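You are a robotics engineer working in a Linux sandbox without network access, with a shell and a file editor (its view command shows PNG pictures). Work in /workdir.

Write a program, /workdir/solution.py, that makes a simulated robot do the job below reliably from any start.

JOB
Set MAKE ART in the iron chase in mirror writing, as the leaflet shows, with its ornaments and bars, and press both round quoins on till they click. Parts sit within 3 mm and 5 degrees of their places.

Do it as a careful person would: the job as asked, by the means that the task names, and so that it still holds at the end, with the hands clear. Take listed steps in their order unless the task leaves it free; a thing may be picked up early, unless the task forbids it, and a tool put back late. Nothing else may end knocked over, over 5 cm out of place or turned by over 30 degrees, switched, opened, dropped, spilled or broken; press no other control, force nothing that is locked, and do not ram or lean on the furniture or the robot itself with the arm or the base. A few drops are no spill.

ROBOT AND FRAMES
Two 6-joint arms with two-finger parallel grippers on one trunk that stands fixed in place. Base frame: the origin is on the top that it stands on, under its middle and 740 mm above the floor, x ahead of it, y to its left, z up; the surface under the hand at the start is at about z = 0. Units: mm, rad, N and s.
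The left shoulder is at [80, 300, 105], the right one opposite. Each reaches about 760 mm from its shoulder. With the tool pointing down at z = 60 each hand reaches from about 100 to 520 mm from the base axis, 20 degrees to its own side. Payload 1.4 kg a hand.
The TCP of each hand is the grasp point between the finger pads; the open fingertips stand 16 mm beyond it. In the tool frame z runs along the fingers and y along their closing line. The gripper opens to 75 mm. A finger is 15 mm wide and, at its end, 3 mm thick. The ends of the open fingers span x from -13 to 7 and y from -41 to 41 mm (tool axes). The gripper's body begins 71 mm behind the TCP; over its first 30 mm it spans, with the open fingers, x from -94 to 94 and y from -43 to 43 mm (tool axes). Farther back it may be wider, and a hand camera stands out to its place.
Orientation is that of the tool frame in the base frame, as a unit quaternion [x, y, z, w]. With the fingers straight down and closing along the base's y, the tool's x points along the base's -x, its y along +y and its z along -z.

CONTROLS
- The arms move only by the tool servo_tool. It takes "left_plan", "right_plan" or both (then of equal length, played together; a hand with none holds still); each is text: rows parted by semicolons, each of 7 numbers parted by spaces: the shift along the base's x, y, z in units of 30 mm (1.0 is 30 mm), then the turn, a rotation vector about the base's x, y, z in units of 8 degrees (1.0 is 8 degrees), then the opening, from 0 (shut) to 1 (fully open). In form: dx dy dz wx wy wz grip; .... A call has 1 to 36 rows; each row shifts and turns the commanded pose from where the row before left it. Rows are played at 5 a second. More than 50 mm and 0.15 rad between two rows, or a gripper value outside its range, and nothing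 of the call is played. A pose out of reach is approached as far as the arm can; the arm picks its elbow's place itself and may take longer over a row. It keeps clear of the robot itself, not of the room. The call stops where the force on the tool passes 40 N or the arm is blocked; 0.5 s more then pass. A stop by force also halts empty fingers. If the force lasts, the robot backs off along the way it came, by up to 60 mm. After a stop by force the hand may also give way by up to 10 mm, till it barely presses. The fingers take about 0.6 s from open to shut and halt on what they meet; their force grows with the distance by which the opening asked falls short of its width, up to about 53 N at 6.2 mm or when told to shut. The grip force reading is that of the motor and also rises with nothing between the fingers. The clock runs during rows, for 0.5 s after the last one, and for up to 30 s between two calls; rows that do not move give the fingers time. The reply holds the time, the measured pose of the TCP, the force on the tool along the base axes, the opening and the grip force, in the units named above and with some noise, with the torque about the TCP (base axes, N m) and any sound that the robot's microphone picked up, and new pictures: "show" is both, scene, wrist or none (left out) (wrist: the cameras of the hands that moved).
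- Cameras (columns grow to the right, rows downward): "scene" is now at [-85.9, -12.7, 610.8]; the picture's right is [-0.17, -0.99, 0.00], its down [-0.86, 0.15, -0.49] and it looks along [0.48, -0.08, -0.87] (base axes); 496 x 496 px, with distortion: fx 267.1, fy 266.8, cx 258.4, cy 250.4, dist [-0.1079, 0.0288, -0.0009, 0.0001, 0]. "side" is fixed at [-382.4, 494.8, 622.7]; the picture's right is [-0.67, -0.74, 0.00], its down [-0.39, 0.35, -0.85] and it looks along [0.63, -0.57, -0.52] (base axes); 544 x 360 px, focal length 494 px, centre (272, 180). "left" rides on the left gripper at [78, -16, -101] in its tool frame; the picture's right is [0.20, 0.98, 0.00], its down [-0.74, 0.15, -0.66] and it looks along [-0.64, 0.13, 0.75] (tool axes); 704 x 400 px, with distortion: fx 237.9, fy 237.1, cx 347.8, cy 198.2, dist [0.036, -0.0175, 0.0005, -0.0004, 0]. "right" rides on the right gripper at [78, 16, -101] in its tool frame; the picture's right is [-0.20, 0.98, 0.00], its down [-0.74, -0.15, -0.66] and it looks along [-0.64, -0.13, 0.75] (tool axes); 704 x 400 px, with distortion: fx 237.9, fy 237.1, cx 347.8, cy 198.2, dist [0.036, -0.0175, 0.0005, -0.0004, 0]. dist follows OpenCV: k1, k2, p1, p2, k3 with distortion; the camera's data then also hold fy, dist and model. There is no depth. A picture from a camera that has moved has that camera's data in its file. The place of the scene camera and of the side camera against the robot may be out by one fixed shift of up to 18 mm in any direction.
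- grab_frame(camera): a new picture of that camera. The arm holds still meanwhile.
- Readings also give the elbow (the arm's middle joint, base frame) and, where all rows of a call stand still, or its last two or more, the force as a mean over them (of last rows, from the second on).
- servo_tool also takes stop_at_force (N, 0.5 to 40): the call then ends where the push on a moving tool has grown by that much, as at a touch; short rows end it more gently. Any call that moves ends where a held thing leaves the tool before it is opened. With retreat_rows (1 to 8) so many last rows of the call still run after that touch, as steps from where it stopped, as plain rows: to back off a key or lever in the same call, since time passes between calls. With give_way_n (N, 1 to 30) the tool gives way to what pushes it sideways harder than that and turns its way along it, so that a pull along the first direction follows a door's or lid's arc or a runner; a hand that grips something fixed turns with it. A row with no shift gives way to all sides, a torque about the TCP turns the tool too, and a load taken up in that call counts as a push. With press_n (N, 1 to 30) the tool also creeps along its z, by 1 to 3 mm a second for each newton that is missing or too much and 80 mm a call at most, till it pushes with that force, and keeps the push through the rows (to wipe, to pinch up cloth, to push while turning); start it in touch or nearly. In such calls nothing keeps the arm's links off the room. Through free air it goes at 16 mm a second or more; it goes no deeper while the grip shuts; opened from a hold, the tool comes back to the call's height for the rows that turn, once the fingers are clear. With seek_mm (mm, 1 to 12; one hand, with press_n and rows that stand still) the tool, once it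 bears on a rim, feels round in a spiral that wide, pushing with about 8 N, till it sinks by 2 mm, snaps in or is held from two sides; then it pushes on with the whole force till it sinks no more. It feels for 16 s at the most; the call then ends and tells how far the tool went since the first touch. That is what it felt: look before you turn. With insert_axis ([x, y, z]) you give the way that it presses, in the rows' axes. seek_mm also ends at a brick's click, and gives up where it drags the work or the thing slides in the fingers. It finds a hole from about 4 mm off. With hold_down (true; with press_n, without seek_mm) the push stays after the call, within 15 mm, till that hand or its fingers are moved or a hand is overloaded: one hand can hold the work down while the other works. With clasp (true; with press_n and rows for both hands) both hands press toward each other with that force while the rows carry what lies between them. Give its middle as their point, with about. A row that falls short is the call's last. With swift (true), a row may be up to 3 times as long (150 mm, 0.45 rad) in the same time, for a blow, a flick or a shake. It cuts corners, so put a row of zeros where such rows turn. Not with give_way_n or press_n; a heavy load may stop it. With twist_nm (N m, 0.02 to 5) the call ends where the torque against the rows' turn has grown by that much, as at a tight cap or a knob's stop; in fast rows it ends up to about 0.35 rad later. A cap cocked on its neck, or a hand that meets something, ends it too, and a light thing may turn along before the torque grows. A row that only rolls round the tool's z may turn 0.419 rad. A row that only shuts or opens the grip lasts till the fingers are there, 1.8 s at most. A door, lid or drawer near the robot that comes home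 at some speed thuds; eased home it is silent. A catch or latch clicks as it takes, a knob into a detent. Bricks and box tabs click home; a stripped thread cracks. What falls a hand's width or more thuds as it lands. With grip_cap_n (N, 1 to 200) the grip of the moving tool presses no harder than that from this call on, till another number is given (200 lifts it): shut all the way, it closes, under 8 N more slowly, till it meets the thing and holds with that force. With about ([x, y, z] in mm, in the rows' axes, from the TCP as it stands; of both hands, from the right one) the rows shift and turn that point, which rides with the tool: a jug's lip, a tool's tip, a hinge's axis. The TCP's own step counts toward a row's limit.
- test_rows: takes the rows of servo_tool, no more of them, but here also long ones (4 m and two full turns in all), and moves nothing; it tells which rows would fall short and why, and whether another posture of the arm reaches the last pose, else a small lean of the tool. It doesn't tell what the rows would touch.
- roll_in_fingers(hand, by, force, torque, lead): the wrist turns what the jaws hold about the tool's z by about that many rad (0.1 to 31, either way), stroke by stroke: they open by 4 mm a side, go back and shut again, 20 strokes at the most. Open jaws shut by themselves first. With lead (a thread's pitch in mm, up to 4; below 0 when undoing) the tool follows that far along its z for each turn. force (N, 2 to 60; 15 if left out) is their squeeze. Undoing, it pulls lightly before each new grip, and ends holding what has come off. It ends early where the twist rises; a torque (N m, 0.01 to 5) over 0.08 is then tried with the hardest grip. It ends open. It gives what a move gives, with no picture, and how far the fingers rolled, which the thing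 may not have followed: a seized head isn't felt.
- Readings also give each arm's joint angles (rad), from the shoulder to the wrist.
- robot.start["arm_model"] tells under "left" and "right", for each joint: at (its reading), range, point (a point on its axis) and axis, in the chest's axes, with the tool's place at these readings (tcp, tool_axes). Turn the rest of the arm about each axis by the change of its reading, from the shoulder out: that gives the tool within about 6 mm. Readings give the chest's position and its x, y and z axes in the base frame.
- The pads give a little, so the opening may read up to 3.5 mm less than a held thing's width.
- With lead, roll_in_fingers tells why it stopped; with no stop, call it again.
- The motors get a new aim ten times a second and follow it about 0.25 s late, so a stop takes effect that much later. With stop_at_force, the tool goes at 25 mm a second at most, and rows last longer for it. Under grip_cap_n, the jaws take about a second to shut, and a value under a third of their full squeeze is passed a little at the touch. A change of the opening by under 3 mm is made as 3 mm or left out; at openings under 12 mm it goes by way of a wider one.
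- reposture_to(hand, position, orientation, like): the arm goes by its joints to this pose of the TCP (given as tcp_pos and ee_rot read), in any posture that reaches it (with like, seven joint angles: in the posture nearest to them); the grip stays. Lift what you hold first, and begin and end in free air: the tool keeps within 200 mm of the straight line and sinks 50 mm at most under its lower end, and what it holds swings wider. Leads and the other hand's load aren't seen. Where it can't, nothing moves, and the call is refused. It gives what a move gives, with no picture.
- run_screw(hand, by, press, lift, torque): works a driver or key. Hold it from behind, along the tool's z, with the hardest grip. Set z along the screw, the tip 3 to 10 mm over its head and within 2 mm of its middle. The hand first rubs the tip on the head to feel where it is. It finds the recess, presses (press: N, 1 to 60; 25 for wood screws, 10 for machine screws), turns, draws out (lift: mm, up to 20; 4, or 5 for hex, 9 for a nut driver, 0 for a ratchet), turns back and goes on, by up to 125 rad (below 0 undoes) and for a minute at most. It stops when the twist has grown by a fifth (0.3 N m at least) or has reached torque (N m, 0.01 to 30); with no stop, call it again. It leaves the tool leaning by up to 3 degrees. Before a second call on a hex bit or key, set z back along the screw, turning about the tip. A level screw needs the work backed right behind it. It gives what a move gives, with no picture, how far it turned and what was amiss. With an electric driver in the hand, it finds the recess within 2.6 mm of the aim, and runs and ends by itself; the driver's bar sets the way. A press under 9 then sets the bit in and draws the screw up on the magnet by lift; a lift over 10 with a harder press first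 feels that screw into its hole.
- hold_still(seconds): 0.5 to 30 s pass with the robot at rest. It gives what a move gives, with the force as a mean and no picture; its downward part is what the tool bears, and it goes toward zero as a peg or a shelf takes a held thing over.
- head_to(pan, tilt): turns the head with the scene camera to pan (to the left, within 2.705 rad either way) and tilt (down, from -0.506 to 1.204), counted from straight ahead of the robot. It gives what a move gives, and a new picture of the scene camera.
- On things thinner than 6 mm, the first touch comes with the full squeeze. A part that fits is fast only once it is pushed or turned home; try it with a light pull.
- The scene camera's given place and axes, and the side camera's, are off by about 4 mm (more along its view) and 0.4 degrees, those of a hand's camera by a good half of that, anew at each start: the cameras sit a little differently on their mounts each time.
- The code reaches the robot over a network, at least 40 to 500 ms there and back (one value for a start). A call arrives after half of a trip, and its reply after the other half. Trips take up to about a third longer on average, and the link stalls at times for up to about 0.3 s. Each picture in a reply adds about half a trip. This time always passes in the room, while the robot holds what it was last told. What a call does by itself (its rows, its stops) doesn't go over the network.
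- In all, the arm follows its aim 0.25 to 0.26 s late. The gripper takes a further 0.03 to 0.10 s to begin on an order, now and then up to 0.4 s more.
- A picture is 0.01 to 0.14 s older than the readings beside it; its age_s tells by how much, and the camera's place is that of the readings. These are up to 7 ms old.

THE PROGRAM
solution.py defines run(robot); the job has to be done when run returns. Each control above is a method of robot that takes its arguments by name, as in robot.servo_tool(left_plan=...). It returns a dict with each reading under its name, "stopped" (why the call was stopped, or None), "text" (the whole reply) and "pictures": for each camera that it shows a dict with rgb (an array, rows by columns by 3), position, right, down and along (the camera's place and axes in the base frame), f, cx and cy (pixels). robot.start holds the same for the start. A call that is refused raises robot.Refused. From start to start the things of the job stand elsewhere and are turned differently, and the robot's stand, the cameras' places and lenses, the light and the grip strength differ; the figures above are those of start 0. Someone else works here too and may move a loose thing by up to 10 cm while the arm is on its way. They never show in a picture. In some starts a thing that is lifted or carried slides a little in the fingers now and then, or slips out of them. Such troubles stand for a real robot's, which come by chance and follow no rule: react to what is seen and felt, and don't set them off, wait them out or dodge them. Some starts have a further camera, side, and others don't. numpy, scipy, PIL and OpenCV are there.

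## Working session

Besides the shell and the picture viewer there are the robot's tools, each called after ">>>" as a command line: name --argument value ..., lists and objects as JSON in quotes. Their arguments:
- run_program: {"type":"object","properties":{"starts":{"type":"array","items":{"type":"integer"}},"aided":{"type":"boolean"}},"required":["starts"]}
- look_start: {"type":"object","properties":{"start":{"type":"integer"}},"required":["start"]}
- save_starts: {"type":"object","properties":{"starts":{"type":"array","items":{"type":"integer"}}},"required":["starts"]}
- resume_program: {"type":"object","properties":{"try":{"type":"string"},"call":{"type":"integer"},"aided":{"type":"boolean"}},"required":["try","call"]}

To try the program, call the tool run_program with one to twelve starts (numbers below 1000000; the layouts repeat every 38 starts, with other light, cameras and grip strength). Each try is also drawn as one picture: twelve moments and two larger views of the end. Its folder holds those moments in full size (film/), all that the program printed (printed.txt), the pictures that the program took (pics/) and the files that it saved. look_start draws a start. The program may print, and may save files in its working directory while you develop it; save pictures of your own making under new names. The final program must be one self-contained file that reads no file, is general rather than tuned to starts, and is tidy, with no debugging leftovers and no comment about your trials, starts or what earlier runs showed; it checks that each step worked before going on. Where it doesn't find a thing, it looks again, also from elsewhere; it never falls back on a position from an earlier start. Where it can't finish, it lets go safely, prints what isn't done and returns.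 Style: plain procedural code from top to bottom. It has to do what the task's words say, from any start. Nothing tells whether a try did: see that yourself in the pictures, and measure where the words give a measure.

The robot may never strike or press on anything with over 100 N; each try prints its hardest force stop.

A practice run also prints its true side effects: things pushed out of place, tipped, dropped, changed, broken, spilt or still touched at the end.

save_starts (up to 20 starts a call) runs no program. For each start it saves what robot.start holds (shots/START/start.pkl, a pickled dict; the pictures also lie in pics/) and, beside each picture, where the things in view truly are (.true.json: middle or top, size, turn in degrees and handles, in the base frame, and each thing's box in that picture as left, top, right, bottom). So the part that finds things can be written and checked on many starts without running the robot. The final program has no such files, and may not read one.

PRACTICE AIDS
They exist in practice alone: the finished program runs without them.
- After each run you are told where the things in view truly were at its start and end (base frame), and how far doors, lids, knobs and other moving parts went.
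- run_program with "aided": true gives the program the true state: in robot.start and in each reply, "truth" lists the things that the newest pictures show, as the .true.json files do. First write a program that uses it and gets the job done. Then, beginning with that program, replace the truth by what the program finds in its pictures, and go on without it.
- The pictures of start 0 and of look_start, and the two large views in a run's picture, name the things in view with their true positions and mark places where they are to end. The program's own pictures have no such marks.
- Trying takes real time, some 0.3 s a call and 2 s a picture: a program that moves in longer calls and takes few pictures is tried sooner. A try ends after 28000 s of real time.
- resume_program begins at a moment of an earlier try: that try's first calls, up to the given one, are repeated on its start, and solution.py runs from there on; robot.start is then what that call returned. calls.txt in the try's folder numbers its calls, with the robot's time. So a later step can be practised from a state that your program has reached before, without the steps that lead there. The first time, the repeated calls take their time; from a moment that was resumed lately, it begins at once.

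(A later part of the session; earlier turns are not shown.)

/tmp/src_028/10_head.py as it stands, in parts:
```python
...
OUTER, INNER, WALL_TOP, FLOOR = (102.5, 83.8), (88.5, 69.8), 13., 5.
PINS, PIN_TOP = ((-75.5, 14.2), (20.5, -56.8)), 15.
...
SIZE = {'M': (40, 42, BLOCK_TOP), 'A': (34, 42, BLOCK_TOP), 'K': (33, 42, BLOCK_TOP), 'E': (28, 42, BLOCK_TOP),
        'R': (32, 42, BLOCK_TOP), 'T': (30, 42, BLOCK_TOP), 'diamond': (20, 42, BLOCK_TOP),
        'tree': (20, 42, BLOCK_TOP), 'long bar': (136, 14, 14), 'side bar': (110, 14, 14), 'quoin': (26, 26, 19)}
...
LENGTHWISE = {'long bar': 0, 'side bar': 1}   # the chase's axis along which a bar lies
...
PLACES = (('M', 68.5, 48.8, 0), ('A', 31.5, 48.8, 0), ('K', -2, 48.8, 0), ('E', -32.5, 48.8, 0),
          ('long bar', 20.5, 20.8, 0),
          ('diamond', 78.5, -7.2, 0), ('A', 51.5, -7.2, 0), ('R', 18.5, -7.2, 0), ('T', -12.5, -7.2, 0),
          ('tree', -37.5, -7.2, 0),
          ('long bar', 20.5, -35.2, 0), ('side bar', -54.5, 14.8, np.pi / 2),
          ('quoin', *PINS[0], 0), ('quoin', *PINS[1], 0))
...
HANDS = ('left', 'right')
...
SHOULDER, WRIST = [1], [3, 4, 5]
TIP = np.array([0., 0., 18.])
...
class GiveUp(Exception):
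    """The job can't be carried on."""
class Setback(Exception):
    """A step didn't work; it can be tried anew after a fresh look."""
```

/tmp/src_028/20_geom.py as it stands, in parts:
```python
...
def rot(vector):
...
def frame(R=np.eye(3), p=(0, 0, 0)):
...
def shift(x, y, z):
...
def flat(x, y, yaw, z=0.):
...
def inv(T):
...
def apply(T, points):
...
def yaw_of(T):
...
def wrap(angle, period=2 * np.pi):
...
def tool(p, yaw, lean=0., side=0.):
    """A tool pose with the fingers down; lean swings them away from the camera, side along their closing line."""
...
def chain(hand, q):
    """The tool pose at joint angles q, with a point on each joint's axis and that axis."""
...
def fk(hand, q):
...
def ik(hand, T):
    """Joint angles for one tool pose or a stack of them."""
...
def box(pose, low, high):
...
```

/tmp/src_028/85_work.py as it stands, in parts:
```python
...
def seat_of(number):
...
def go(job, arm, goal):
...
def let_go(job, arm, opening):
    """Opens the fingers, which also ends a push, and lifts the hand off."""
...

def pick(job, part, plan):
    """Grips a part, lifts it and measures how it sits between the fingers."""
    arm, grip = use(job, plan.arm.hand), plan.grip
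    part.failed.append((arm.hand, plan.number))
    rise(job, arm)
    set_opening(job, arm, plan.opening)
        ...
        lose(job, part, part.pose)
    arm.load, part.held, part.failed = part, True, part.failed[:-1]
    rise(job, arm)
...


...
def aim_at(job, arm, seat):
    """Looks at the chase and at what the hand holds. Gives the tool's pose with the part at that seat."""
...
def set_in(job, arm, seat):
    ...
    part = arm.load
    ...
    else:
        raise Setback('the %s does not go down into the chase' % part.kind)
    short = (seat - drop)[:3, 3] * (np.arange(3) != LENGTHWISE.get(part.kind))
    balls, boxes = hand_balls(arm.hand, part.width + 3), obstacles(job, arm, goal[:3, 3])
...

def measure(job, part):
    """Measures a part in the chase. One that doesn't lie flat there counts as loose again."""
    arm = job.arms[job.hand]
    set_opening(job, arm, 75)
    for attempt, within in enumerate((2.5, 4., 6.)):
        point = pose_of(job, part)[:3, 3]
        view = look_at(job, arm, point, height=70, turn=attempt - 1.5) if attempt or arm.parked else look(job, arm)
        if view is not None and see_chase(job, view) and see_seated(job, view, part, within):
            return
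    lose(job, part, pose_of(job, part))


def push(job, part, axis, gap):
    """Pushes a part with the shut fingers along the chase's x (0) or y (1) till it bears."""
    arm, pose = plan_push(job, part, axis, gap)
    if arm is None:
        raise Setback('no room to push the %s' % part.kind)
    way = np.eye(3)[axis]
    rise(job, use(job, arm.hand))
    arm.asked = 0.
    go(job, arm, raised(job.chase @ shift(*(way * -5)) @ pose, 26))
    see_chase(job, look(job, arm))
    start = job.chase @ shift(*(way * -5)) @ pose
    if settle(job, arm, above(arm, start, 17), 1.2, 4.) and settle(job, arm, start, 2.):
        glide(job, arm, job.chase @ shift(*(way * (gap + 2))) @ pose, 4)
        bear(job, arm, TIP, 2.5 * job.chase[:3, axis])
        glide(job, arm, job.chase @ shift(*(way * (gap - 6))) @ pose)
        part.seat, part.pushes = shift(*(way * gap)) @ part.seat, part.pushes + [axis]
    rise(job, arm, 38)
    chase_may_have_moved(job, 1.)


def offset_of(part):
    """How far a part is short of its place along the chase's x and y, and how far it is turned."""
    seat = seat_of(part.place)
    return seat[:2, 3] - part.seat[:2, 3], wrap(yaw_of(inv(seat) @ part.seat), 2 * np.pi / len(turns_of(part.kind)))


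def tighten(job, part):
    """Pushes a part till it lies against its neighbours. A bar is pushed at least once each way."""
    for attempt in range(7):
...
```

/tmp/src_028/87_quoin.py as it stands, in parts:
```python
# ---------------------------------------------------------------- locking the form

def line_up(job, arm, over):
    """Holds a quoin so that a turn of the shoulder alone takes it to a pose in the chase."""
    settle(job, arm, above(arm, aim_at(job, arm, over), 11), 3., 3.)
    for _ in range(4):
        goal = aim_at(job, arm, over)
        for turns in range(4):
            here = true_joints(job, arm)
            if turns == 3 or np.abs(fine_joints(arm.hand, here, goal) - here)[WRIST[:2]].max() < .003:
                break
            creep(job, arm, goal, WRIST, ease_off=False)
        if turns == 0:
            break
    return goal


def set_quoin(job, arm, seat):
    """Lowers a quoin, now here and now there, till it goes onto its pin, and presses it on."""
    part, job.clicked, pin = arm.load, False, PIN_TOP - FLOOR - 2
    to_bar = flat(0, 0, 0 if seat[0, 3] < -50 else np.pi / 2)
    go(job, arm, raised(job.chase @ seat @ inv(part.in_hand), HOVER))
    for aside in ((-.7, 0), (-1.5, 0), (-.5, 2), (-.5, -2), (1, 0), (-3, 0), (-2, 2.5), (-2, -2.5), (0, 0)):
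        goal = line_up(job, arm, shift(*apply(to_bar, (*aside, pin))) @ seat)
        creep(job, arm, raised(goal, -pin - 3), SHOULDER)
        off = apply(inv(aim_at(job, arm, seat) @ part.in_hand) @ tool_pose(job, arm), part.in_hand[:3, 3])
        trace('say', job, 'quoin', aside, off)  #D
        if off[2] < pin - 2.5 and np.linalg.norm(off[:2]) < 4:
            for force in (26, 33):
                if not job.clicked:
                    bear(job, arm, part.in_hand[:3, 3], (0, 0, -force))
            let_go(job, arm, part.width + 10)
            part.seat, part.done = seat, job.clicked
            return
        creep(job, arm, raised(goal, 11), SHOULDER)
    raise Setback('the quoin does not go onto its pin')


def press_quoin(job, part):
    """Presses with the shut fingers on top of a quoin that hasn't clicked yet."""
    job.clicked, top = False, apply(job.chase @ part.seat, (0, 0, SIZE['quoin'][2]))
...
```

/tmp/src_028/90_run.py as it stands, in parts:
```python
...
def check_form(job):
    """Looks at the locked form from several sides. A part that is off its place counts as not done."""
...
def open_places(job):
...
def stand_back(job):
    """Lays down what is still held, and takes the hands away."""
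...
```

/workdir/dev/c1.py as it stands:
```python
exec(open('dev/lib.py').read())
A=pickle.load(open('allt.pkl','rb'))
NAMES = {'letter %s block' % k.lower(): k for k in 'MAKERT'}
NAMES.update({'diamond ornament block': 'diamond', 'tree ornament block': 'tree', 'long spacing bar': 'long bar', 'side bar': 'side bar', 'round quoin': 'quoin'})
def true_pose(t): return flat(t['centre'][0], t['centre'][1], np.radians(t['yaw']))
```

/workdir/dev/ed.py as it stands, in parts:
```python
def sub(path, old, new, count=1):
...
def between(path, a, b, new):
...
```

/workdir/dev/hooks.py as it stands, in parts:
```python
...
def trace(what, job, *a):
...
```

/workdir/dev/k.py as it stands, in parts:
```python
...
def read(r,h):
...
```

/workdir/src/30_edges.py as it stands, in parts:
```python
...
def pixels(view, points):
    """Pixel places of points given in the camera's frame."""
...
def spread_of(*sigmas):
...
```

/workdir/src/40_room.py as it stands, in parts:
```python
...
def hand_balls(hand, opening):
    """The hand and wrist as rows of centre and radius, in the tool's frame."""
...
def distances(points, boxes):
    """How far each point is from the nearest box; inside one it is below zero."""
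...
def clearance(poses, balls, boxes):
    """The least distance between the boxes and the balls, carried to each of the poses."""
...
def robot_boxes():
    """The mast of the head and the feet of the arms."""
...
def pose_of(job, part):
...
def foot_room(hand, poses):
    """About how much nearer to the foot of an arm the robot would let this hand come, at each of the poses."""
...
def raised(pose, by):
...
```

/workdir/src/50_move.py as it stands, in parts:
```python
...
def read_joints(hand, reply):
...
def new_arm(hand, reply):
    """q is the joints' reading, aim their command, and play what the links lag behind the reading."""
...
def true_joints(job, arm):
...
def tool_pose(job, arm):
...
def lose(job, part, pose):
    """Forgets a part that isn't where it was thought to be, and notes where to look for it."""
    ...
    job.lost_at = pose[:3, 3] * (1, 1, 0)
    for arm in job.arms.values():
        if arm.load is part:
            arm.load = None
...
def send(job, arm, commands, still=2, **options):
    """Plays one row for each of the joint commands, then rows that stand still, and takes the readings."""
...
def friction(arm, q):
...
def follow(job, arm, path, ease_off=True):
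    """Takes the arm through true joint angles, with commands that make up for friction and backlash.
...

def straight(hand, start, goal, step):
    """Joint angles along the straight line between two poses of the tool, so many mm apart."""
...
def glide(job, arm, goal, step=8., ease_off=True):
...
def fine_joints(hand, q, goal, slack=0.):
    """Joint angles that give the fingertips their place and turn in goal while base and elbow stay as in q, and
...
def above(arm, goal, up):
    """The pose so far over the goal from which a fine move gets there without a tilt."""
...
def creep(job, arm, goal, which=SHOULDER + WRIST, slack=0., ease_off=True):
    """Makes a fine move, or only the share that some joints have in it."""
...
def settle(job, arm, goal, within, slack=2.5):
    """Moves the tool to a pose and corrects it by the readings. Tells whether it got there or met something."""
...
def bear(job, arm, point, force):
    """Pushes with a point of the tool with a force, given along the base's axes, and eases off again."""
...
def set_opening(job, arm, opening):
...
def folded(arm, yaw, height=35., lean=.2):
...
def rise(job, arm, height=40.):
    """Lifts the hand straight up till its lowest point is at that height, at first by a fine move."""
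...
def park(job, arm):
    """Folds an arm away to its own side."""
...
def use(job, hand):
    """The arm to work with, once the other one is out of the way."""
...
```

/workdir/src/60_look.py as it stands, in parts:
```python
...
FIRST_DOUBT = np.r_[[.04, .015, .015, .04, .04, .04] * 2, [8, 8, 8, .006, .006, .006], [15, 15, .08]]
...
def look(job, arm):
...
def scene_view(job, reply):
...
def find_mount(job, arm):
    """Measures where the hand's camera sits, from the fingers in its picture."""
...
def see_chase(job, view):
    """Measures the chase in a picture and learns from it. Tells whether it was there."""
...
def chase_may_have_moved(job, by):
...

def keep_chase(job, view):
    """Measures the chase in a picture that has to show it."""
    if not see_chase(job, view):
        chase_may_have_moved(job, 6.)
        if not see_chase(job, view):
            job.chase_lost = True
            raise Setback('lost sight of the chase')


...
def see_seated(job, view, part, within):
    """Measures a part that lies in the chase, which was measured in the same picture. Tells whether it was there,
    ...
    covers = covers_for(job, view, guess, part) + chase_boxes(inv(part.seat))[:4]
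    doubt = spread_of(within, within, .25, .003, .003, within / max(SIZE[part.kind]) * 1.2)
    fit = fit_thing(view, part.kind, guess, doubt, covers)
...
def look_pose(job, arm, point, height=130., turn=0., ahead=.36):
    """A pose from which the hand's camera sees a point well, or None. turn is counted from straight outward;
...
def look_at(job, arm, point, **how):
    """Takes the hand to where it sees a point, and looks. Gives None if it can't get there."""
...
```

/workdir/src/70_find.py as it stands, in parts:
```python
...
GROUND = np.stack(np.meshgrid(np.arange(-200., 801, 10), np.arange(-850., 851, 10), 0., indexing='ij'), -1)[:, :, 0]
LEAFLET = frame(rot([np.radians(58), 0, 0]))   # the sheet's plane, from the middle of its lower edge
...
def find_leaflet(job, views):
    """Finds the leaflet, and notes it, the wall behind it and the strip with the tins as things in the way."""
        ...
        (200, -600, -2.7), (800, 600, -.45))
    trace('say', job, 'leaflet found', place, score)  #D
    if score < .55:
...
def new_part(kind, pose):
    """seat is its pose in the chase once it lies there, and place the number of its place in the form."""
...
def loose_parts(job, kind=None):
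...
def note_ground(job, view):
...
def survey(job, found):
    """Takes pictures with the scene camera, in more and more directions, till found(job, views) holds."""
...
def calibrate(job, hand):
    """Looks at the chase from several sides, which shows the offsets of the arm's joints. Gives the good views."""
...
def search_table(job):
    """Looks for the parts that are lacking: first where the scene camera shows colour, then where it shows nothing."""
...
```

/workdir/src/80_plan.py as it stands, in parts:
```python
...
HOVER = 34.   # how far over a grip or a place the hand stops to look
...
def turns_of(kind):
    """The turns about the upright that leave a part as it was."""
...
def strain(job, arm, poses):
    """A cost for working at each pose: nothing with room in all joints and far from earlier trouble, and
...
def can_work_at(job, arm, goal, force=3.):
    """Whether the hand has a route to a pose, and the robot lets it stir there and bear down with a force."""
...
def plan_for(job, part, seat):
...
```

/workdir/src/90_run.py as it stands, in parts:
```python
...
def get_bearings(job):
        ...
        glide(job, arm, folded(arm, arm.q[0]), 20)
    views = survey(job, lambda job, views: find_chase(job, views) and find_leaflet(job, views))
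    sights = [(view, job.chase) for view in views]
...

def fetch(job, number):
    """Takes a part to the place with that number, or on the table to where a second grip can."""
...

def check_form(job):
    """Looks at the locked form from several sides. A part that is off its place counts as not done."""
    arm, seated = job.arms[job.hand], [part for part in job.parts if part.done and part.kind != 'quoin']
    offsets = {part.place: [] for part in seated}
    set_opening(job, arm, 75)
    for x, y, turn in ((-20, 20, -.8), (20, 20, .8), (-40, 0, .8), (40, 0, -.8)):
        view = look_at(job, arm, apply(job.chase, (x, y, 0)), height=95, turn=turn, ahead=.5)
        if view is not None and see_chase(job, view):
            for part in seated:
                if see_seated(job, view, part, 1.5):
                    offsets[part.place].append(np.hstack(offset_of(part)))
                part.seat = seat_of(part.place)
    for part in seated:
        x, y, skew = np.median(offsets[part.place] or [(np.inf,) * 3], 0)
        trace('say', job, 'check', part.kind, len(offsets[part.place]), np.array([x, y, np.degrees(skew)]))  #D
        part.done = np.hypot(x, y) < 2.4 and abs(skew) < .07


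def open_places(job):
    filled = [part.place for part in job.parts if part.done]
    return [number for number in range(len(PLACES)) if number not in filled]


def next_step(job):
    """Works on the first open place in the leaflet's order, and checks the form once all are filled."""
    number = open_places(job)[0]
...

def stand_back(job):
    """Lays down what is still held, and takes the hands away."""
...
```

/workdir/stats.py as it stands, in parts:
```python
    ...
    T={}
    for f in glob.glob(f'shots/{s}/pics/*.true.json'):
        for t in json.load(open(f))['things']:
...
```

```bash
cd /workdir; cat > /tmp/e2.py <<'E'
exec(open('dev/ed.py').read())
sub('src/50_move.py', '''def straight(hand''', '''def slacken(job, arm):
    """Puts the command of each joint in the middle of its friction, where the joint holds best."""
    send(job, arm, [arm.q + friction(arm, arm.q).mean(0)])


def straight(hand''')
sub('src/60_look.py', "    doubt = spread_of(within, within, .25, .003,", "    doubt = spread_of(within, within, 1.5 if part.kind == 'quoin' else .25, .003,")
f='src/85_work.py'
sub(f, "    part.failed.append((arm.hand, plan.number))\n", "    arm.troubles.append(ik(arm.hand, part.pose @ grip.pose))\n")
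sub(f, "arm.load, part.held, part.failed = part, True, part.failed[:-1]", "arm.load, part.held, arm.troubles = part, True, arm.troubles[:-1]")
sub(f, '''    if not see_chase(job, view):
        chase_may_have_moved(job, 6.)
        if not see_chase(job, view):
            job.chase_lost = True
            raise Setback('lost sight of the chase')
''', '''    keep_chase(job, view)
''')
sub(f, '''    else:
        raise Setback('the %s does not go down''', '''    else:
        arm.troubles.append(ik(arm.hand, goal))
        raise Setback('the %s does not go down''')
between(f, "def measure(", None, '''def measure(job, part):
    """Measures a part in the chase. One that doesn't lie flat there is looked for anew."""
    arm, good_views = job.arms[job.hand], 0
    set_opening(job, arm, 75)
    for attempt, within in enumerate((2.5, 4., 6., 6.)):
        point = pose_of(job, part)[:3, 3]
        view = look_at(job, arm, point, height=70, turn=attempt - 2) if attempt or arm.parked else look(job, arm)
        if view is not None and see_chase(job, view):
            good_views += 1
            if see_seated(job, view, part, within):
                return
        chase_may_have_moved(job, 3.)
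    if good_views:
        lose(job, part, pose_of(job, part))
    job.chase_lost = True
    raise Setback('lost sight of the chase')


def unseat(job, part):
    """Counts a part in the chase as loose again, so that it is picked up anew."""
    part.pose, part.seat, part.place, part.pushes = pose_of(job, part), None, None, []
    raise Setback('the %s is not in its place' % part.kind)


def push(job, part, axis, gap):
    """Pushes a part with the shut fingers along the chase's x (0) or y (1) till it bears.
    Tells whether there was room to try."""
    plan, way = plan_push(job, part, axis, gap), np.eye(3)[axis]
    if plan is None:
        return False
    arm, pose, back = plan
    behind = shift(*(way * -back)) @ pose
    rise(job, use(job, arm.hand))
    arm.asked = 0.
    arm.troubles.append(ik(arm.hand, job.chase @ behind))
    go(job, arm, raised(job.chase @ behind, 26))
    keep_chase(job, look(job, arm))
    if settle(job, arm, above(arm, job.chase @ behind, 17), 1.2, 4.) and settle(job, arm, job.chase @ behind, 2.):
        glide(job, arm, job.chase @ shift(*(way * (gap + 2))) @ pose, 4)
        bear(job, arm, TIP, 2.5 * job.chase[:3, axis])
        glide(job, arm, job.chase @ shift(*(way * (gap - 1 - back))) @ pose)
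        part.seat, part.pushes = shift(*(way * gap)) @ part.seat, part.pushes + [axis]
        arm.troubles.pop()
    rise(job, arm, 38)
    chase_may_have_moved(job, 1.)
    return True


def offset_of(part):
    """How far a part is short of its place along the chase's x and y, and how far it is turned."""
    seat = seat_of(part.place)
    skew = wrap(yaw_of(inv(seat) @ part.seat), 2 * np.pi / len(turns_of(part.kind)))
    return seat[:2, 3] - part.seat[:2, 3], 0. if part.kind == 'quoin' else skew


def tighten(job, part):
    """Pushes a part till it lies against its neighbours. A bar is pushed at least once each way, first lengthwise.
    What little play can't be pushed out is left to the pushes on the parts that follow."""
    for attempt in range(8):
        measure(job, part)
        gaps, skew = offset_of(part)
        trace('say', job, 'gaps', part.kind, gaps, np.degrees(skew))  #D
        play = gaps + abs(skew) * np.abs(part.seat[1::-1, :2]) @ SIZE[part.kind][:2] / 4
        urge = play + 3 * (abs(skew) > .06)
        if part.kind in LENGTHWISE:
            urge += [(axis not in part.pushes) * (30 if axis == LENGTHWISE[part.kind] else 3) for axis in (0, 1)]
        axes = [axis for axis in np.argsort(-urge) if urge[axis] > min(1.1 + .3 * attempt, 2.2) and attempt < 7]
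        if not any(push(job, part, axis, max(0., gaps[axis])) for axis in axes):
            break
    if play.max() > 6 or gaps.min() < -3 or abs(skew) > .15:
        unseat(job, part)
    part.seat, part.done = seat_of(part.place) if play.max() < 2.2 else part.seat, True


''')
open('src/87_quoin.py','w').write('''# ---------------------------------------------------------------- locking the form

# Where a quoin is aimed, try by try: toward its bar and along it.
AIMS = ((-.5, 0), (-.5, 0), (-1.3, 0), (-.5, 0), (-.5, 1.3), (-.5, -1.3), (.5, 0), (-.5, 0), (-2, 1.5), (-2, -1.5),
        (-.5, 0), (-.5, 0))
ENTRY = PIN_TOP - FLOOR - 2   # how high over its seat a quoin begins to take the pin


def line_up(job, arm, over):
    """Holds a quoin so that a turn of the shoulder alone takes it to a pose in the chase."""
    settle(job, arm, above(arm, aim_at(job, arm, over), 11), 3., 3.)
    for _ in range(4):
        slacken(job, arm)
        goal = aim_at(job, arm, over)
        for turns in range(4):
            here = true_joints(job, arm)
            if turns == 3 or np.abs(fine_joints(arm.hand, here, goal) - here)[WRIST[:2]].max() < .003:
                break
            creep(job, arm, goal, WRIST, ease_off=False)
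        if turns == 0:
            break
    return goal


def press_held(job, arm, seat):
    """Presses the held quoin down harder and harder while it is seen to be on its pin.
    Tells whether it is, and where it lies from its seat along the chase's axes."""
    for force, height in ((8, ENTRY), (26, ENTRY - 2.5), (33, ENTRY - 2.5)):
        aim_at(job, arm, seat)
        off = (inv(job.chase) @ tool_pose(job, arm) @ arm.load.in_hand - seat)[:3, 3]
        trace('say', job, 'quoin', force, off)  #D
        if not job.clicked and (off[2] > height or np.linalg.norm(off[:2]) > 4):
            return False, off
        if not job.clicked:
            bear(job, arm, arm.load.in_hand[:3, 3], (0, 0, -force))
        if job.clicked:
            break
    return True, off


def set_quoin(job, arm, seat):
    """Lowers a quoin, now here and now there, till it goes onto its pin, and presses it on."""
    part, job.clicked, drift = arm.load, False, np.zeros(2)
    bar, to_bar = ('side bar', np.eye(2)) if seat[0, 3] < -50 else ('long bar', np.eye(2)[::-1])
    go(job, arm, raised(job.chase @ seat @ inv(part.in_hand), HOVER))
    for aim in AIMS @ to_bar:
        trace('say', job, 'peck', aim, drift)  #D
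        goal = line_up(job, arm, shift(*(aim - drift), ENTRY) @ seat)
        creep(job, arm, raised(goal, -ENTRY - 3), SHOULDER)
        on_pin, off = press_held(job, arm, seat)
        if on_pin:
            let_go(job, arm, part.width + 10)
            part.seat, part.done = seat, job.clicked
            return
        drift = np.clip(drift + .5 * np.clip(off[:2] - aim, -3, 3), -3, 3)
        creep(job, arm, raised(goal, 11), SHOULDER)
    beside = max((other for other in job.parts if other.kind == bar and other.done), key=lambda other: other.place)
    beside.done, beside.pushes = False, [LENGTHWISE[bar]]
    arm.troubles.append(ik(arm.hand, goal))
    raise Setback('the quoin does not go onto its pin')


def press_quoin(job, part):
    """Presses with the shut fingers on top of a quoin that hasn't clicked yet."""
    measure(job, part)
    if np.linalg.norm(offset_of(part)[0]) > 4:
        unseat(job, part)
    job.clicked, part.seat = False, seat_of(part.place)
    top = apply(job.chase @ part.seat, (0, 0, SIZE['quoin'][2]))
    ways = [(3 * lean ** 2 + .1 * (arm.hand != job.hand) + strain(job, arm, [pose])[0], arm, pose)
            for arm in job.arms.values() for lean in (0, .2, .4, -.2) for yaw in np.arange(12) * np.pi / 6
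            for pose in [tool(top, yaw, lean) @ shift(-2, 0, -16)]]
    for _, arm, pose in sorted(ways, key=lambda way: way[0])[:20]:
        rise(job, use(job, arm.hand))
        arm.asked = 0.
        if can_work_at(job, arm, pose, 45):
            break
    over = inv(job.chase) @ pose
    arm.troubles.append(ik(arm.hand, pose))
    go(job, arm, raised(pose, 20))
    keep_chase(job, look(job, arm))
    settle(job, arm, above(arm, job.chase @ over, 12), 1.5)
    creep(job, arm, job.chase @ raised(over, -4))
    for force in (33, 45):
        if not job.clicked:
            bear(job, arm, (2, 0, 16), (0, 0, -force))
    rise(job, arm)
    part.done = job.clicked
    if not part.done:
        raise Setback('the quoin does not click')


''')
f='src/90_run.py'
between(f, "    for arm in job.arms.values():\n        find_mount", "    views = survey", '''    if not find_leaflet(job, [scene_view(job, job.robot.start)]):
        for arm in job.arms.values():
            glide(job, arm, folded(arm, arm.q[0]), 20)
        survey(job, find_leaflet)
    for arm in job.arms.values():
        park(job, arm)
        find_mount(job, arm)
''')
between(f, "def fetch(", "    pick(job, part, plan)", '''def choose(job, number):
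    """The part for a place, with the cheapest plan for it that the robot allows."""
    kind = PLACES[number][0]
    for _ in range(20):
        plans = [(part, plan_for(job, part, seat_of(number))) for part in loose_parts(job, kind)]
        if not any(plan for _, plan in plans):
            break
        part, plan = min(((part, plan) for part, plan in plans if plan), key=lambda pair: pair[1].cost)
        arm, end = use(job, plan.arm.hand), job.chase @ plan.seat if plan.spot is None else plan.spot
        rise(job, arm)
        if can_work_at(job, arm, part.pose @ plan.grip.pose) and \\
                can_work_at(job, arm, end @ plan.grip.pose, 33 if kind == 'quoin' and plan.spot is None else 3):
            return part, plan
    raise GiveUp('no %s is within reach' % kind)


def fetch(job, number):
    """Takes a part to the place with that number, or on the table to where a second grip can."""
    kind = PLACES[number][0]
    if not loose_parts(job, kind):
        search_table(job)
    part, plan = choose(job, number)
    trace('say', job, 'PLAN', kind, plan.arm.hand, plan.grip.cost, plan.grip.width, plan.opening, plan.cost, None if plan.spot is None else plan.spot[:2, 3])  #D
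''')
between(f, "def check_form(", "def open_places(", '''def check_form(job):
    """Looks at the locked form from several sides. A part that is off its place counts as not done."""
    arm, seated = job.arms[job.hand], [part for part in job.parts if part.done and part.kind != 'quoin']
    offsets = {part.place: [] for part in seated}
    set_opening(job, arm, 75)
    for x, y, turn in ((-20, 20, -.8), (20, 20, .8), (-40, 0, .8), (40, 0, -.8)):
        view = look_at(job, arm, apply(job.chase, (x, y, 0)), height=95, turn=turn, ahead=.5)
        chase_may_have_moved(job, 3.)
        if view is not None and see_chase(job, view):
            for part in seated:
                there = see_seated(job, view, part, 1.5)
                if there is not None:
                    offsets[part.place].append(np.hstack(offset_of(part)) if there else np.full(3, np.inf))
                part.seat = seat_of(part.place)
    for part in seated:
        if len(offsets[part.place]) > 1:
            x, y, skew = np.percentile(np.abs(offsets[part.place]), 50, axis=0, method='lower')
            trace('say', job, 'check', part.kind, len(offsets[part.place]), np.array([x, y, np.degrees(skew)]))  #D
            part.done = np.hypot(x, y) < 2.7 and skew < .08


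''')
between(f, '''    """Works on the first open place''', "def stand_back(", '''    """Works on the first open place in the leaflet's order."""
    number = open_places(job)[0]
    trace('state', job, number, PLACES[number][0])  #D
    part = next((part for part in job.parts if part.place == number), None)
    if part is None:
        fetch(job, number)
    elif part.kind == 'quoin':
        press_quoin(job, part)
    else:
        tighten(job, part)


def set_form(job):
    """Fills the places and checks the form; after a setback it looks anew and goes on."""
    setbacks, shaken = 0, False
    while open_places(job):
        try:
            (recover if shaken else next_step)(job)
            shaken = False
            if not open_places(job):
                check_form(job)
                setbacks += 8
        except (Setback, job.robot.Refused) as trouble:
            print('Trying again:', trouble)
            trace('say', job, 'SETBACK', trouble)  #D
            setbacks, shaken = setbacks + 1, True
        if setbacks > 24 and open_places(job):
            raise GiveUp('too many setbacks')


''')
E
python3 /tmp/e2.py; ./build.sh dev/main.py; python3 -c "import numpy; print(numpy.__version__)"; ls -la leaflets.pkl allt.pkl; python3 -c "
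import pickle
L=pickle.load(open('leaflets.pkl','rb'));print(type(L),list(L.items())[:3] if isinstance(L,dict) else L[:3])
A=pickle.load(open('allt.pkl','rb'));print([t['name'] for t in A[20]]);print(A[20][0])"
```

```text
2.3.5
-rw-r--r-- 1 agent agent 94035 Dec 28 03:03 allt.pkl
-rw-r--r-- 1 agent agent  2250 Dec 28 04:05 leaflets.pkl
<class 'dict'> [(0, array([514.79, -64.  ,  -1.56])), (1, array([484.14, 301.84,  -1.59])), (2, array([554.88, -41.39,  -1.54]))]
['iron chase', 'letter m block', 'letter a block', 'letter k block', 'letter e block', 'diamond ornament block', 'letter a block', 'letter r block', 'letter t block', 'tree ornament block', 'long spacing bar', 'long spacing bar', 'side bar', 'round quoin', 'round quoin', 'leaflet']
{'name': 'iron chase', 'centre': [220.0, -63.0, 8.0], 'size': [205.0, 168.0, 15.0], 'yaw': -133.0, 'tilt': 0, 'foot_top_z': [0.0, 15.0]}
```

```bash
cd /workdir; cat > dev/fake.py <<'E'
exec(open('dev/c1.py').read())
LOG=[]
def trace(what, job, *a):
    if what=='say' and a[0] in ('SETBACK','CANNOT work at','BARRED'): LOG.append(' '.join(str(x) for x in a)[:70])
    if what=='say' and a[0]=='PLAN': LOG.append('%s:%s%.0f%s'%(a[1][:4],a[2][0],a[6],'' if a[7] is None else '>'))
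    if what=='travel' and a[1]<0: LOG.append('(route %s %.2f)'%(a[0].hand[0],a[1]))
class Fake:
    class Refused(Exception): pass
    def __init__(s,st,leaf):
        s.start=st;s.q={h:read_joints(h,st) for h in HANDS};s.cmd=dict(s.q);s.open={h:75. for h in HANDS};s.leaf=leaf;s.least=(999,);s.calls=0;s.tests=0
    def rows(s,k):
        h=[h for h in HANDS if h+'_plan' in k][0];T=fk(h,s.cmd[h]);out=[]
        for r in k[h+'_plan'].split(';'):
            r=np.array(r.split(),float);T=frame(rot(np.radians(r[3:6]*8))@T[:3,:3],T[:3,3]+30*r[:3]);out.append((ik(h,T),T,r[6]*75))
        assert len(out)<=36
        return h,out
    def bad(s,h,T): return foot_room(h,T[None])[0]<-3 or clearance([T],hand_balls(h,0)[-30:],robot_boxes()[:9])<0
    def test_rows(s,**k):
        h,out=s.rows(k);s.tests+=1
        for n,(q,T,o) in enumerate(out):
            if s.bad(h,T): return {'text':'would fall short: row %d'%(n+1)}
        return {'text':'ok'}
    def servo_tool(s,**k):
        h,out=s.rows(k);s.calls+=1;arm=s.job.arms[h];text=''
        for q,T,o in out:
            s.cmd[h]=q;back,forth=friction(arm,q);s.q[h]=np.clip(s.q[h],q-forth,q-back)
            s.open[h]=o if o>0 or s.width is None else s.width-1.5
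            if s.pressing: continue
            P,pts,_=chain(h,s.q[h]);fore=np.linspace(pts[2],pts[3],6)
            c=min(clearance([P],hand_balls(h,s.open[h]),s.leaf),distances(fore,s.leaf).min()-30)
            s.least=min(s.least,(round(c,1),s.calls,h))
        T=fk(h,s.q[h])
        return {h+'_ee_rot':Rotation.from_matrix(T[:3,:3]).as_quat(),h+'_tcp_pos':T[:3,3],h+'_opening':s.open[h],'stopped':None,'text':'heard: click' if s.pressing else ''}
def sim(s,chase_shift=(0,0)):
    global look,see_chase,see_loose,see_seated,see_held,note_parts,bear,pick,let_go,search_table
    st=pickle.load(open(f'shots/{s}/start.pkl','rb'));LOG.clear()
    L=[t for t in A[s] if t['name']=='leaflet'][0]
    job=Record(robot=None,arms={h:new_arm(h,st) for h in HANDS},belief=np.zeros(21),doubt=np.diag(FIRST_DOUBT**2),parts=[],hand='left',bare=np.zeros(GROUND.shape[:2],bool),chase=np.eye(4),lost_at=None,chase_lost=False,clicked=False)
    v=scene_view(job,st);assert find_leaflet(job,[v]);note_ground(job,v)
    leaf=[box(flat(*pickle.load(open('leaflets.pkl','rb'))[s])@LEAFLET,(-212,0,-5),(212,312,0)),job.furniture[1]]
    R=job.robot=Fake(st,leaf);R.job=job;R.width=None;R.pressing=False
    look=lambda job,arm:0
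    see_chase=see_loose=see_seated=see_held=lambda *a:True
    note_parts=search_table=lambda *a:None
    def bear(job,arm,point,force):
        R.pressing=True;send(job,arm,[],still=1);R.pressing=False
    def pick(job,part,plan):
        R.width=plan.grip.width;PICK(job,part,plan)
    def let_go(job,arm,o):
        R.width=None;LET(job,arm,o)
    try:
        for arm in job.arms.values(): park(job,arm);LOG.append('rest %.1f'%arm.rest)
        LOG.append('least %s'%(R.least,))
        if MODE=='park': return
        job.chase=[true_pose(t) for t in A[s] if 'chase' in t['name']][0]
        for hand in HANDS: LOG.append('cal %d'%len(calibrate(job,hand)))
        job.parts=[new_part(NAMES[t['name']],true_pose(t)) for t in A[s] if t['name'] in NAMES]
        for p in job.parts:
            if not any(look_pose(job,a,p.pose[:3,3]) is not None for a in job.arms.values()): LOG.append('NOLOOK '+p.kind)
        job.bare=cv2.morphologyEx(job.bare.astype(np.uint8),cv2.MORPH_CLOSE,np.ones((15,15),np.uint8))>0
        set_form(job);stand_back(job)
    except GiveUp as e: LOG.append('GIVEUP %s'%e)
    LOG.append('least %s calls %d tests %d'%(R.least,R.calls,R.tests))
    return job
PICK,LET=pick,let_go
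MODE=sys.argv[1]
if __name__=='__main__' and MODE!='lib':
    for s in map(int,sys.argv[2:]):
        t0=time.time();sim(s);print(s,' '.join(LOG),'%.0fs'%(time.time()-t0),flush=True)
E
export OMP_NUM_THREADS=1 OPENBLAS_NUM_THREADS=1; python3 dev/fake.py park $(seq 0 37)
```

```text
Traceback (most recent call last):
  File "/workdir/dev/fake.py", line 69, in <module>
    t0=time.time();sim(s);print(s,' '.join(LOG),'%.0fs'%(time.time()-t0),flush=True)
                   ~~~^^^
  File "/workdir/dev/fake.py", line 37, in sim
    L=[t for t in A[s] if t['name']=='leaflet'][0]
      ~~~~~~~~~~~~~~~~~~~~~~~~~~~~~~~~~~~~~~~~~^^^
IndexError: list index out of range
```

```bash
cd /workdir; sed -i "/t\['name'\]=='leaflet'\]\[0\]/d" dev/fake.py; export OMP_NUM_THREADS=1 OPENBLAS_NUM_THREADS=1; python3 dev/fake.py park $(seq 0 37); python3 -c "
import pickle,numpy as np
L=pickle.load(open('leaflets.pkl','rb'));A=pickle.load(open('allt.pkl','rb'))
for s in range(38):
    for t in A[s]:
        if t['name']=='leaflet':
            d=np.array(t['centre'][:2])-L[s][:2];c,n=np.cos(L[s][2]),np.sin(L[s][2]);print(s,np.round([c*d[0]+n*d[1],-n*d[0]+c*d[1],(np.degrees(L[s][2])-t['yaw']+45)%90-45]),t['size'],end='; ')"
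```

```text
0 rest 0.6 rest -0.6 least (np.float64(124.2), 2, 'right') 1s
1 rest 0.6 rest -0.6 least (np.float64(183.0), 2, 'right') 1s
2 rest 0.6 rest -0.6 least (np.float64(162.7), 2, 'right') 1s
3 rest 0.6 rest -0.6 least (np.float64(184.8), 2, 'right') 1s
4 rest 0.6 rest -0.6 least (np.float64(39.0), 2, 'right') 1s
5 rest 0.6 rest -0.6 least (np.float64(158.7), 2, 'right') 1s
6 rest 0.6 rest -0.6 least (np.float64(157.1), 2, 'right') 1s
7 rest 0.6 rest -0.6 least (np.float64(163.6), 2, 'right') 1s
8 rest 0.6 rest -0.6 least (np.float64(157.8), 2, 'right') 1s
9 rest 0.6 rest -0.6 least (np.float64(120.4), 2, 'right') 1s
10 rest 0.6 rest -0.6 least (np.float64(139.3), 2, 'right') 1s
11 rest 0.6 rest -0.6 least (np.float64(20.1), 2, 'right') 1s
12 rest 0.6 rest -0.6 least (np.float64(246.0), 2, 'right') 1s
13 rest 0.6 rest -0.6 least (np.float64(150.5), 2, 'right') 1s
14 rest 0.6 rest -0.6 least (np.float64(156.1), 2, 'right') 1s
15 rest 0.6 rest -0.6 least (np.float64(280.5), 1, 'left') 1s
16 rest 0.6 rest -0.6 least (np.float64(158.3), 2, 'right') 1s
17 rest 0.6 rest -0.6 least (np.float64(266.3), 1, 'left') 1s
18 rest 0.6 rest -0.6 least (np.float64(152.3), 2, 'right') 1s
19 rest 0.6 rest -0.6 least (np.float64(38.2), 1, 'left') 1s
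20 rest 0.6 rest -1.5 least (np.float64(-42.0), 2, 'right') 1s
21 rest 0.6 rest -0.6 least (np.float64(220.4), 2, 'right') 1s
22 rest 0.6 rest -0.6 least (np.float64(174.1), 2, 'right') 1s
23 rest 0.6 rest -0.6 least (np.float64(237.1), 2, 'right') 1s
24 rest 0.6 rest -0.6 least (np.float64(161.8), 2, 'right') 1s
25 rest 0.6 rest -0.6 least (np.float64(100.7), 2, 'right') 1s
26 rest 0.6 rest -0.6 least (np.float64(144.4), 2, 'right') 1s
27 rest 0.6 rest -0.6 least (np.float64(161.7), 2, 'right') 1s
28 rest 0.6 rest -0.6 least (np.float64(165.3), 1, 'left') 1s
29 rest 0.6 rest -0.6 least (np.float64(112.1), 2, 'right') 1s
30 rest 0.6 rest -0.6 least (np.float64(146.9), 1, 'left') 1s
31 rest 0.6 rest -0.6 least (np.float64(172.5), 2, 'right') 1s
32 rest 0.6 rest -0.6 least (np.float64(35.7), 2, 'right') 1s
33 rest 0.6 rest -0.6 least (np.float64(152.1), 2, 'right') 1s
34 rest 0.6 rest -0.6 least (np.float64(155.4), 1, 'left') 1s
35 rest 0.6 rest -0.6 least (np.float64(171.6), 2, 'right') 1s
36 rest 0.6 rest -0.6 least (np.float64(271.5), 1, 'left') 1s
37 rest 0.6 rest -0.6 least (np.float64(162.3), 1, 'left') 1s
3 [ 8. 99.  0.] [420.0, 193.0, 265.0]; 4 [ 3. 94.  2.] [420.0, 193.0, 265.0]; 6 [ 0. 81.  0.] [420.0, 193.0, 265.0]; 7 [ 0. 74. -0.] [420.0, 193.0, 265.0]; 10 [-6. 88. -0.] [420.0, 193.0, 265.0]; 11 [ 3. 80.  0.] [420.0, 193.0, 265.0]; 12 [ 15. -33.  -2.] [420.0, 193.0, 265.0]; 14 [-7. 93.  1.] [420.0, 193.0, 265.0]; 20 [ 0. 87.  2.] [420.0, 193.0, 265.0]; 23 [ 11. -51.   1.] [420.0, 193.0, 265.0]; 32 [ 7. 97.  1.] [420.0, 193.0, 265.0]; 33 [ 2. 83. -0.] [420.0, 193.0, 265.0]; 34 [-8. 97.  1.] [420.0, 193.0, 265.0]; 37 [-6. 98.  0.] [420.0, 193.0, 265.0]; 
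```

```bash
cd /workdir; cat > dev/l1.py <<'E'
exec(open('dev/c1.py').read())
def trace(what,job,*a):
    if what=='say' and a[0]=='leaflet found': job.place,job.score=a[1],a[2]
ims=[]
for s in map(int,sys.argv[1:]):
    st=pickle.load(open(f'shots/{s}/start.pkl','rb'))
    job=Record(belief=np.zeros(21));v=scene_view(job,st);ok=find_leaflet(job,[v]);P=flat(*job.place)
    T=[t for f in glob.glob(f'shots/{s}/pics/*.true.json') for j in [json.load(open(f))] for t in (j if isinstance(j,list) else next(x for x in j.values() if isinstance(x,list))) if t['name']=='leaflet']
    e=(apply(inv(P),T[0]['centre'])[:2]-(0,96.5)).round() if T else ''
    print(s,ok,round(float(job.score),2),job.place.round(2),e,[apply(inv(P),st[h+'_tcp_pos'])[:2].round() for h in HANDS])
    im=v.rgb[:,:,::-1].astype(np.uint8).copy()
    cv2.polylines(im,[pixels(v,apply(inv(v.pose)@P@LEAFLET,[(-210,0,0),(210,0,0),(210,312,0),(-210,312,0)])).astype(np.int32)],True,(0,0,255),1)
    cv2.polylines(im,[pixels(v,apply(inv(v.pose)@P,[(x,193,0) for x in range(-500,501,50)])).astype(np.int32)],False,(255,0,0),1)
    ims.append(cv2.putText(cv2.resize(im[:300],None,fx=.55,fy=.55,interpolation=cv2.INTER_AREA),str(s),(5,20),0,.6,(0,0,255),2))
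while len(ims)%7: ims.append(ims[0]*0)
cv2.imwrite('v/a.png',np.vstack([np.hstack(ims[i:i+7]) for i in range(0,len(ims),7)]))
E
python3 dev/l1.py $(seq 0 37)
```

```text
0 True 1.28 [522.99 -63.2   -1.56]  [array([-360., -121.]), array([ 230., -126.])]
1 True 1.13 [486.7  295.44  -1.56]  [array([-336., -294.]), array([590., -95.])]
2 True 1.27 [564.4  -38.73  -1.55]  [array([-338., -159.]), array([ 252., -174.])]
3 True 1.2 [548.01  76.85  -1.6 ] [9. 3.] [array([-535., -351.]), array([ 376., -141.])]
4 True 1.06 [ 417.39 -155.43   -2.3 ] [ 4. -4.] [array([-321., -317.]), array([145., -30.])]
5 True 1.18 [497.7  226.4   -1.62]  [array([-385., -329.]), array([526., -73.])]
6 True 1.12 [ 578.64 -175.52   -1.64] [  9. -32.] [array([-457., -213.]), array([ 132., -176.])]
7 True 0.95 [ 551.96 -199.94   -1.5 ] [ -0. -14.] [array([-504., -122.]), array([  85., -162.])]
8 True 1.16 [561.14 -88.49  -1.49]  [array([-395., -133.]), array([ 194., -179.])]
9 True 1.32 [536.48 -46.84  -1.66]  [array([-329., -174.]), array([ 259., -118.])]
10 True 1.06 [ 538.46 -180.63   -1.6 ] [ -6. -10.] [array([-471., -155.]), array([ 120., -137.])]
11 True 1.15 [453.91 -83.92  -2.25] [-1. -6.] [array([-258., -283.]), array([326.,  59.])]
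12 True 0.91 [ 565.76 -255.04   -1.69] [  7. -17.] [array([-527., -231.]), array([  59., -162.])]
13 True 1.25 [549.36 -46.62  -1.57]  [array([-342., -150.]), array([ 249., -153.])]
14 True 1.04 [ 557.59 -172.44   -1.61] [-7. -0.] [array([-460., -181.]), array([ 131., -154.])]
15 True 1.29 [ 582.73 -353.55   -1.58]  [array([-651., -192.]), array([ 278., -391.])]
16 True 1.23 [562.49 -54.61  -1.56]  [array([-351., -161.]), array([ 239., -168.])]
17 True 1.1 [ 576.62 -383.33   -1.57]  [array([-680., -177.]), array([ 244., -390.])]
18 True 1.15 [555.13 -33.4   -1.54]  [array([-333., -145.]), array([ 256., -170.])]
19 True 1.31 [634.88 -65.07  -0.9 ]  [array([-430.,   39.]), array([  32., -329.])]
20 True 1.21 [ 376.21 -169.24   -2.4 ] [ 6. -7.] [array([-330., -327.]), array([302., 127.])]
21 True 1.14 [519.41 242.75  -1.55]  [array([-394., -322.]), array([ 536., -133.])]
22 True 1.25 [567.14 -90.47  -1.55]  [array([-388., -167.]), array([ 202., -173.])]
23 True 1.0 [ 552.38 -233.61   -1.63] [ 3. -8.] [array([-519., -186.]), array([  71., -150.])]
24 True 1.21 [ 568.95 -115.5    -1.62]  [array([-402., -192.]), array([ 188., -163.])]
25 True 1.2 [499.59 -18.49  -1.6 ]  [array([-311., -111.]), array([280., -98.])]
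26 True 1.19 [550.95 -67.56  -1.57]  [array([-362., -153.]), array([ 228., -153.])]
27 True 1.28 [559.76 -90.02  -1.53]  [array([-391., -147.]), array([ 199., -170.])]
28 True 1.22 [568.78  16.75  -1.56]  [array([-280., -169.]), array([ 310., -176.])]
29 True 1.14 [ 519.12 -103.45   -1.58]  [array([-398., -125.]), array([ 192., -120.])]
30 True 1.25 [549.88 -17.77  -1.55]  [array([-315., -149.]), array([ 275., -157.])]
31 True 1.06 [ 590.9  -115.51   -1.57]  [array([-411., -194.]), array([ 180., -194.])]
32 True 1.09 [ 443.61 -106.92   -2.28] [ 8. -1.] [array([-275., -297.]), array([197., -21.])]
33 True 1.09 [ 569.65 -188.33   -1.64] [  1. -24.] [array([-470., -207.]), array([ 119., -163.])]
34 True 1.15 [579.7   96.59  -1.57] [-12. -19.] [array([-199., -182.]), array([ 392., -184.])]
35 True 1.2 [567.83 -82.49  -1.58]  [array([-378., -172.]), array([ 213., -169.])]
36 True 1.3 [ 577.42 -263.67   -1.57]  [array([-558., -182.]), array([ 272., -405.])]
37 True 1.26 [554.61  95.32  -1.65] [-2. -6.] [array([-186., -176.]), array([ 403., -124.])]
```

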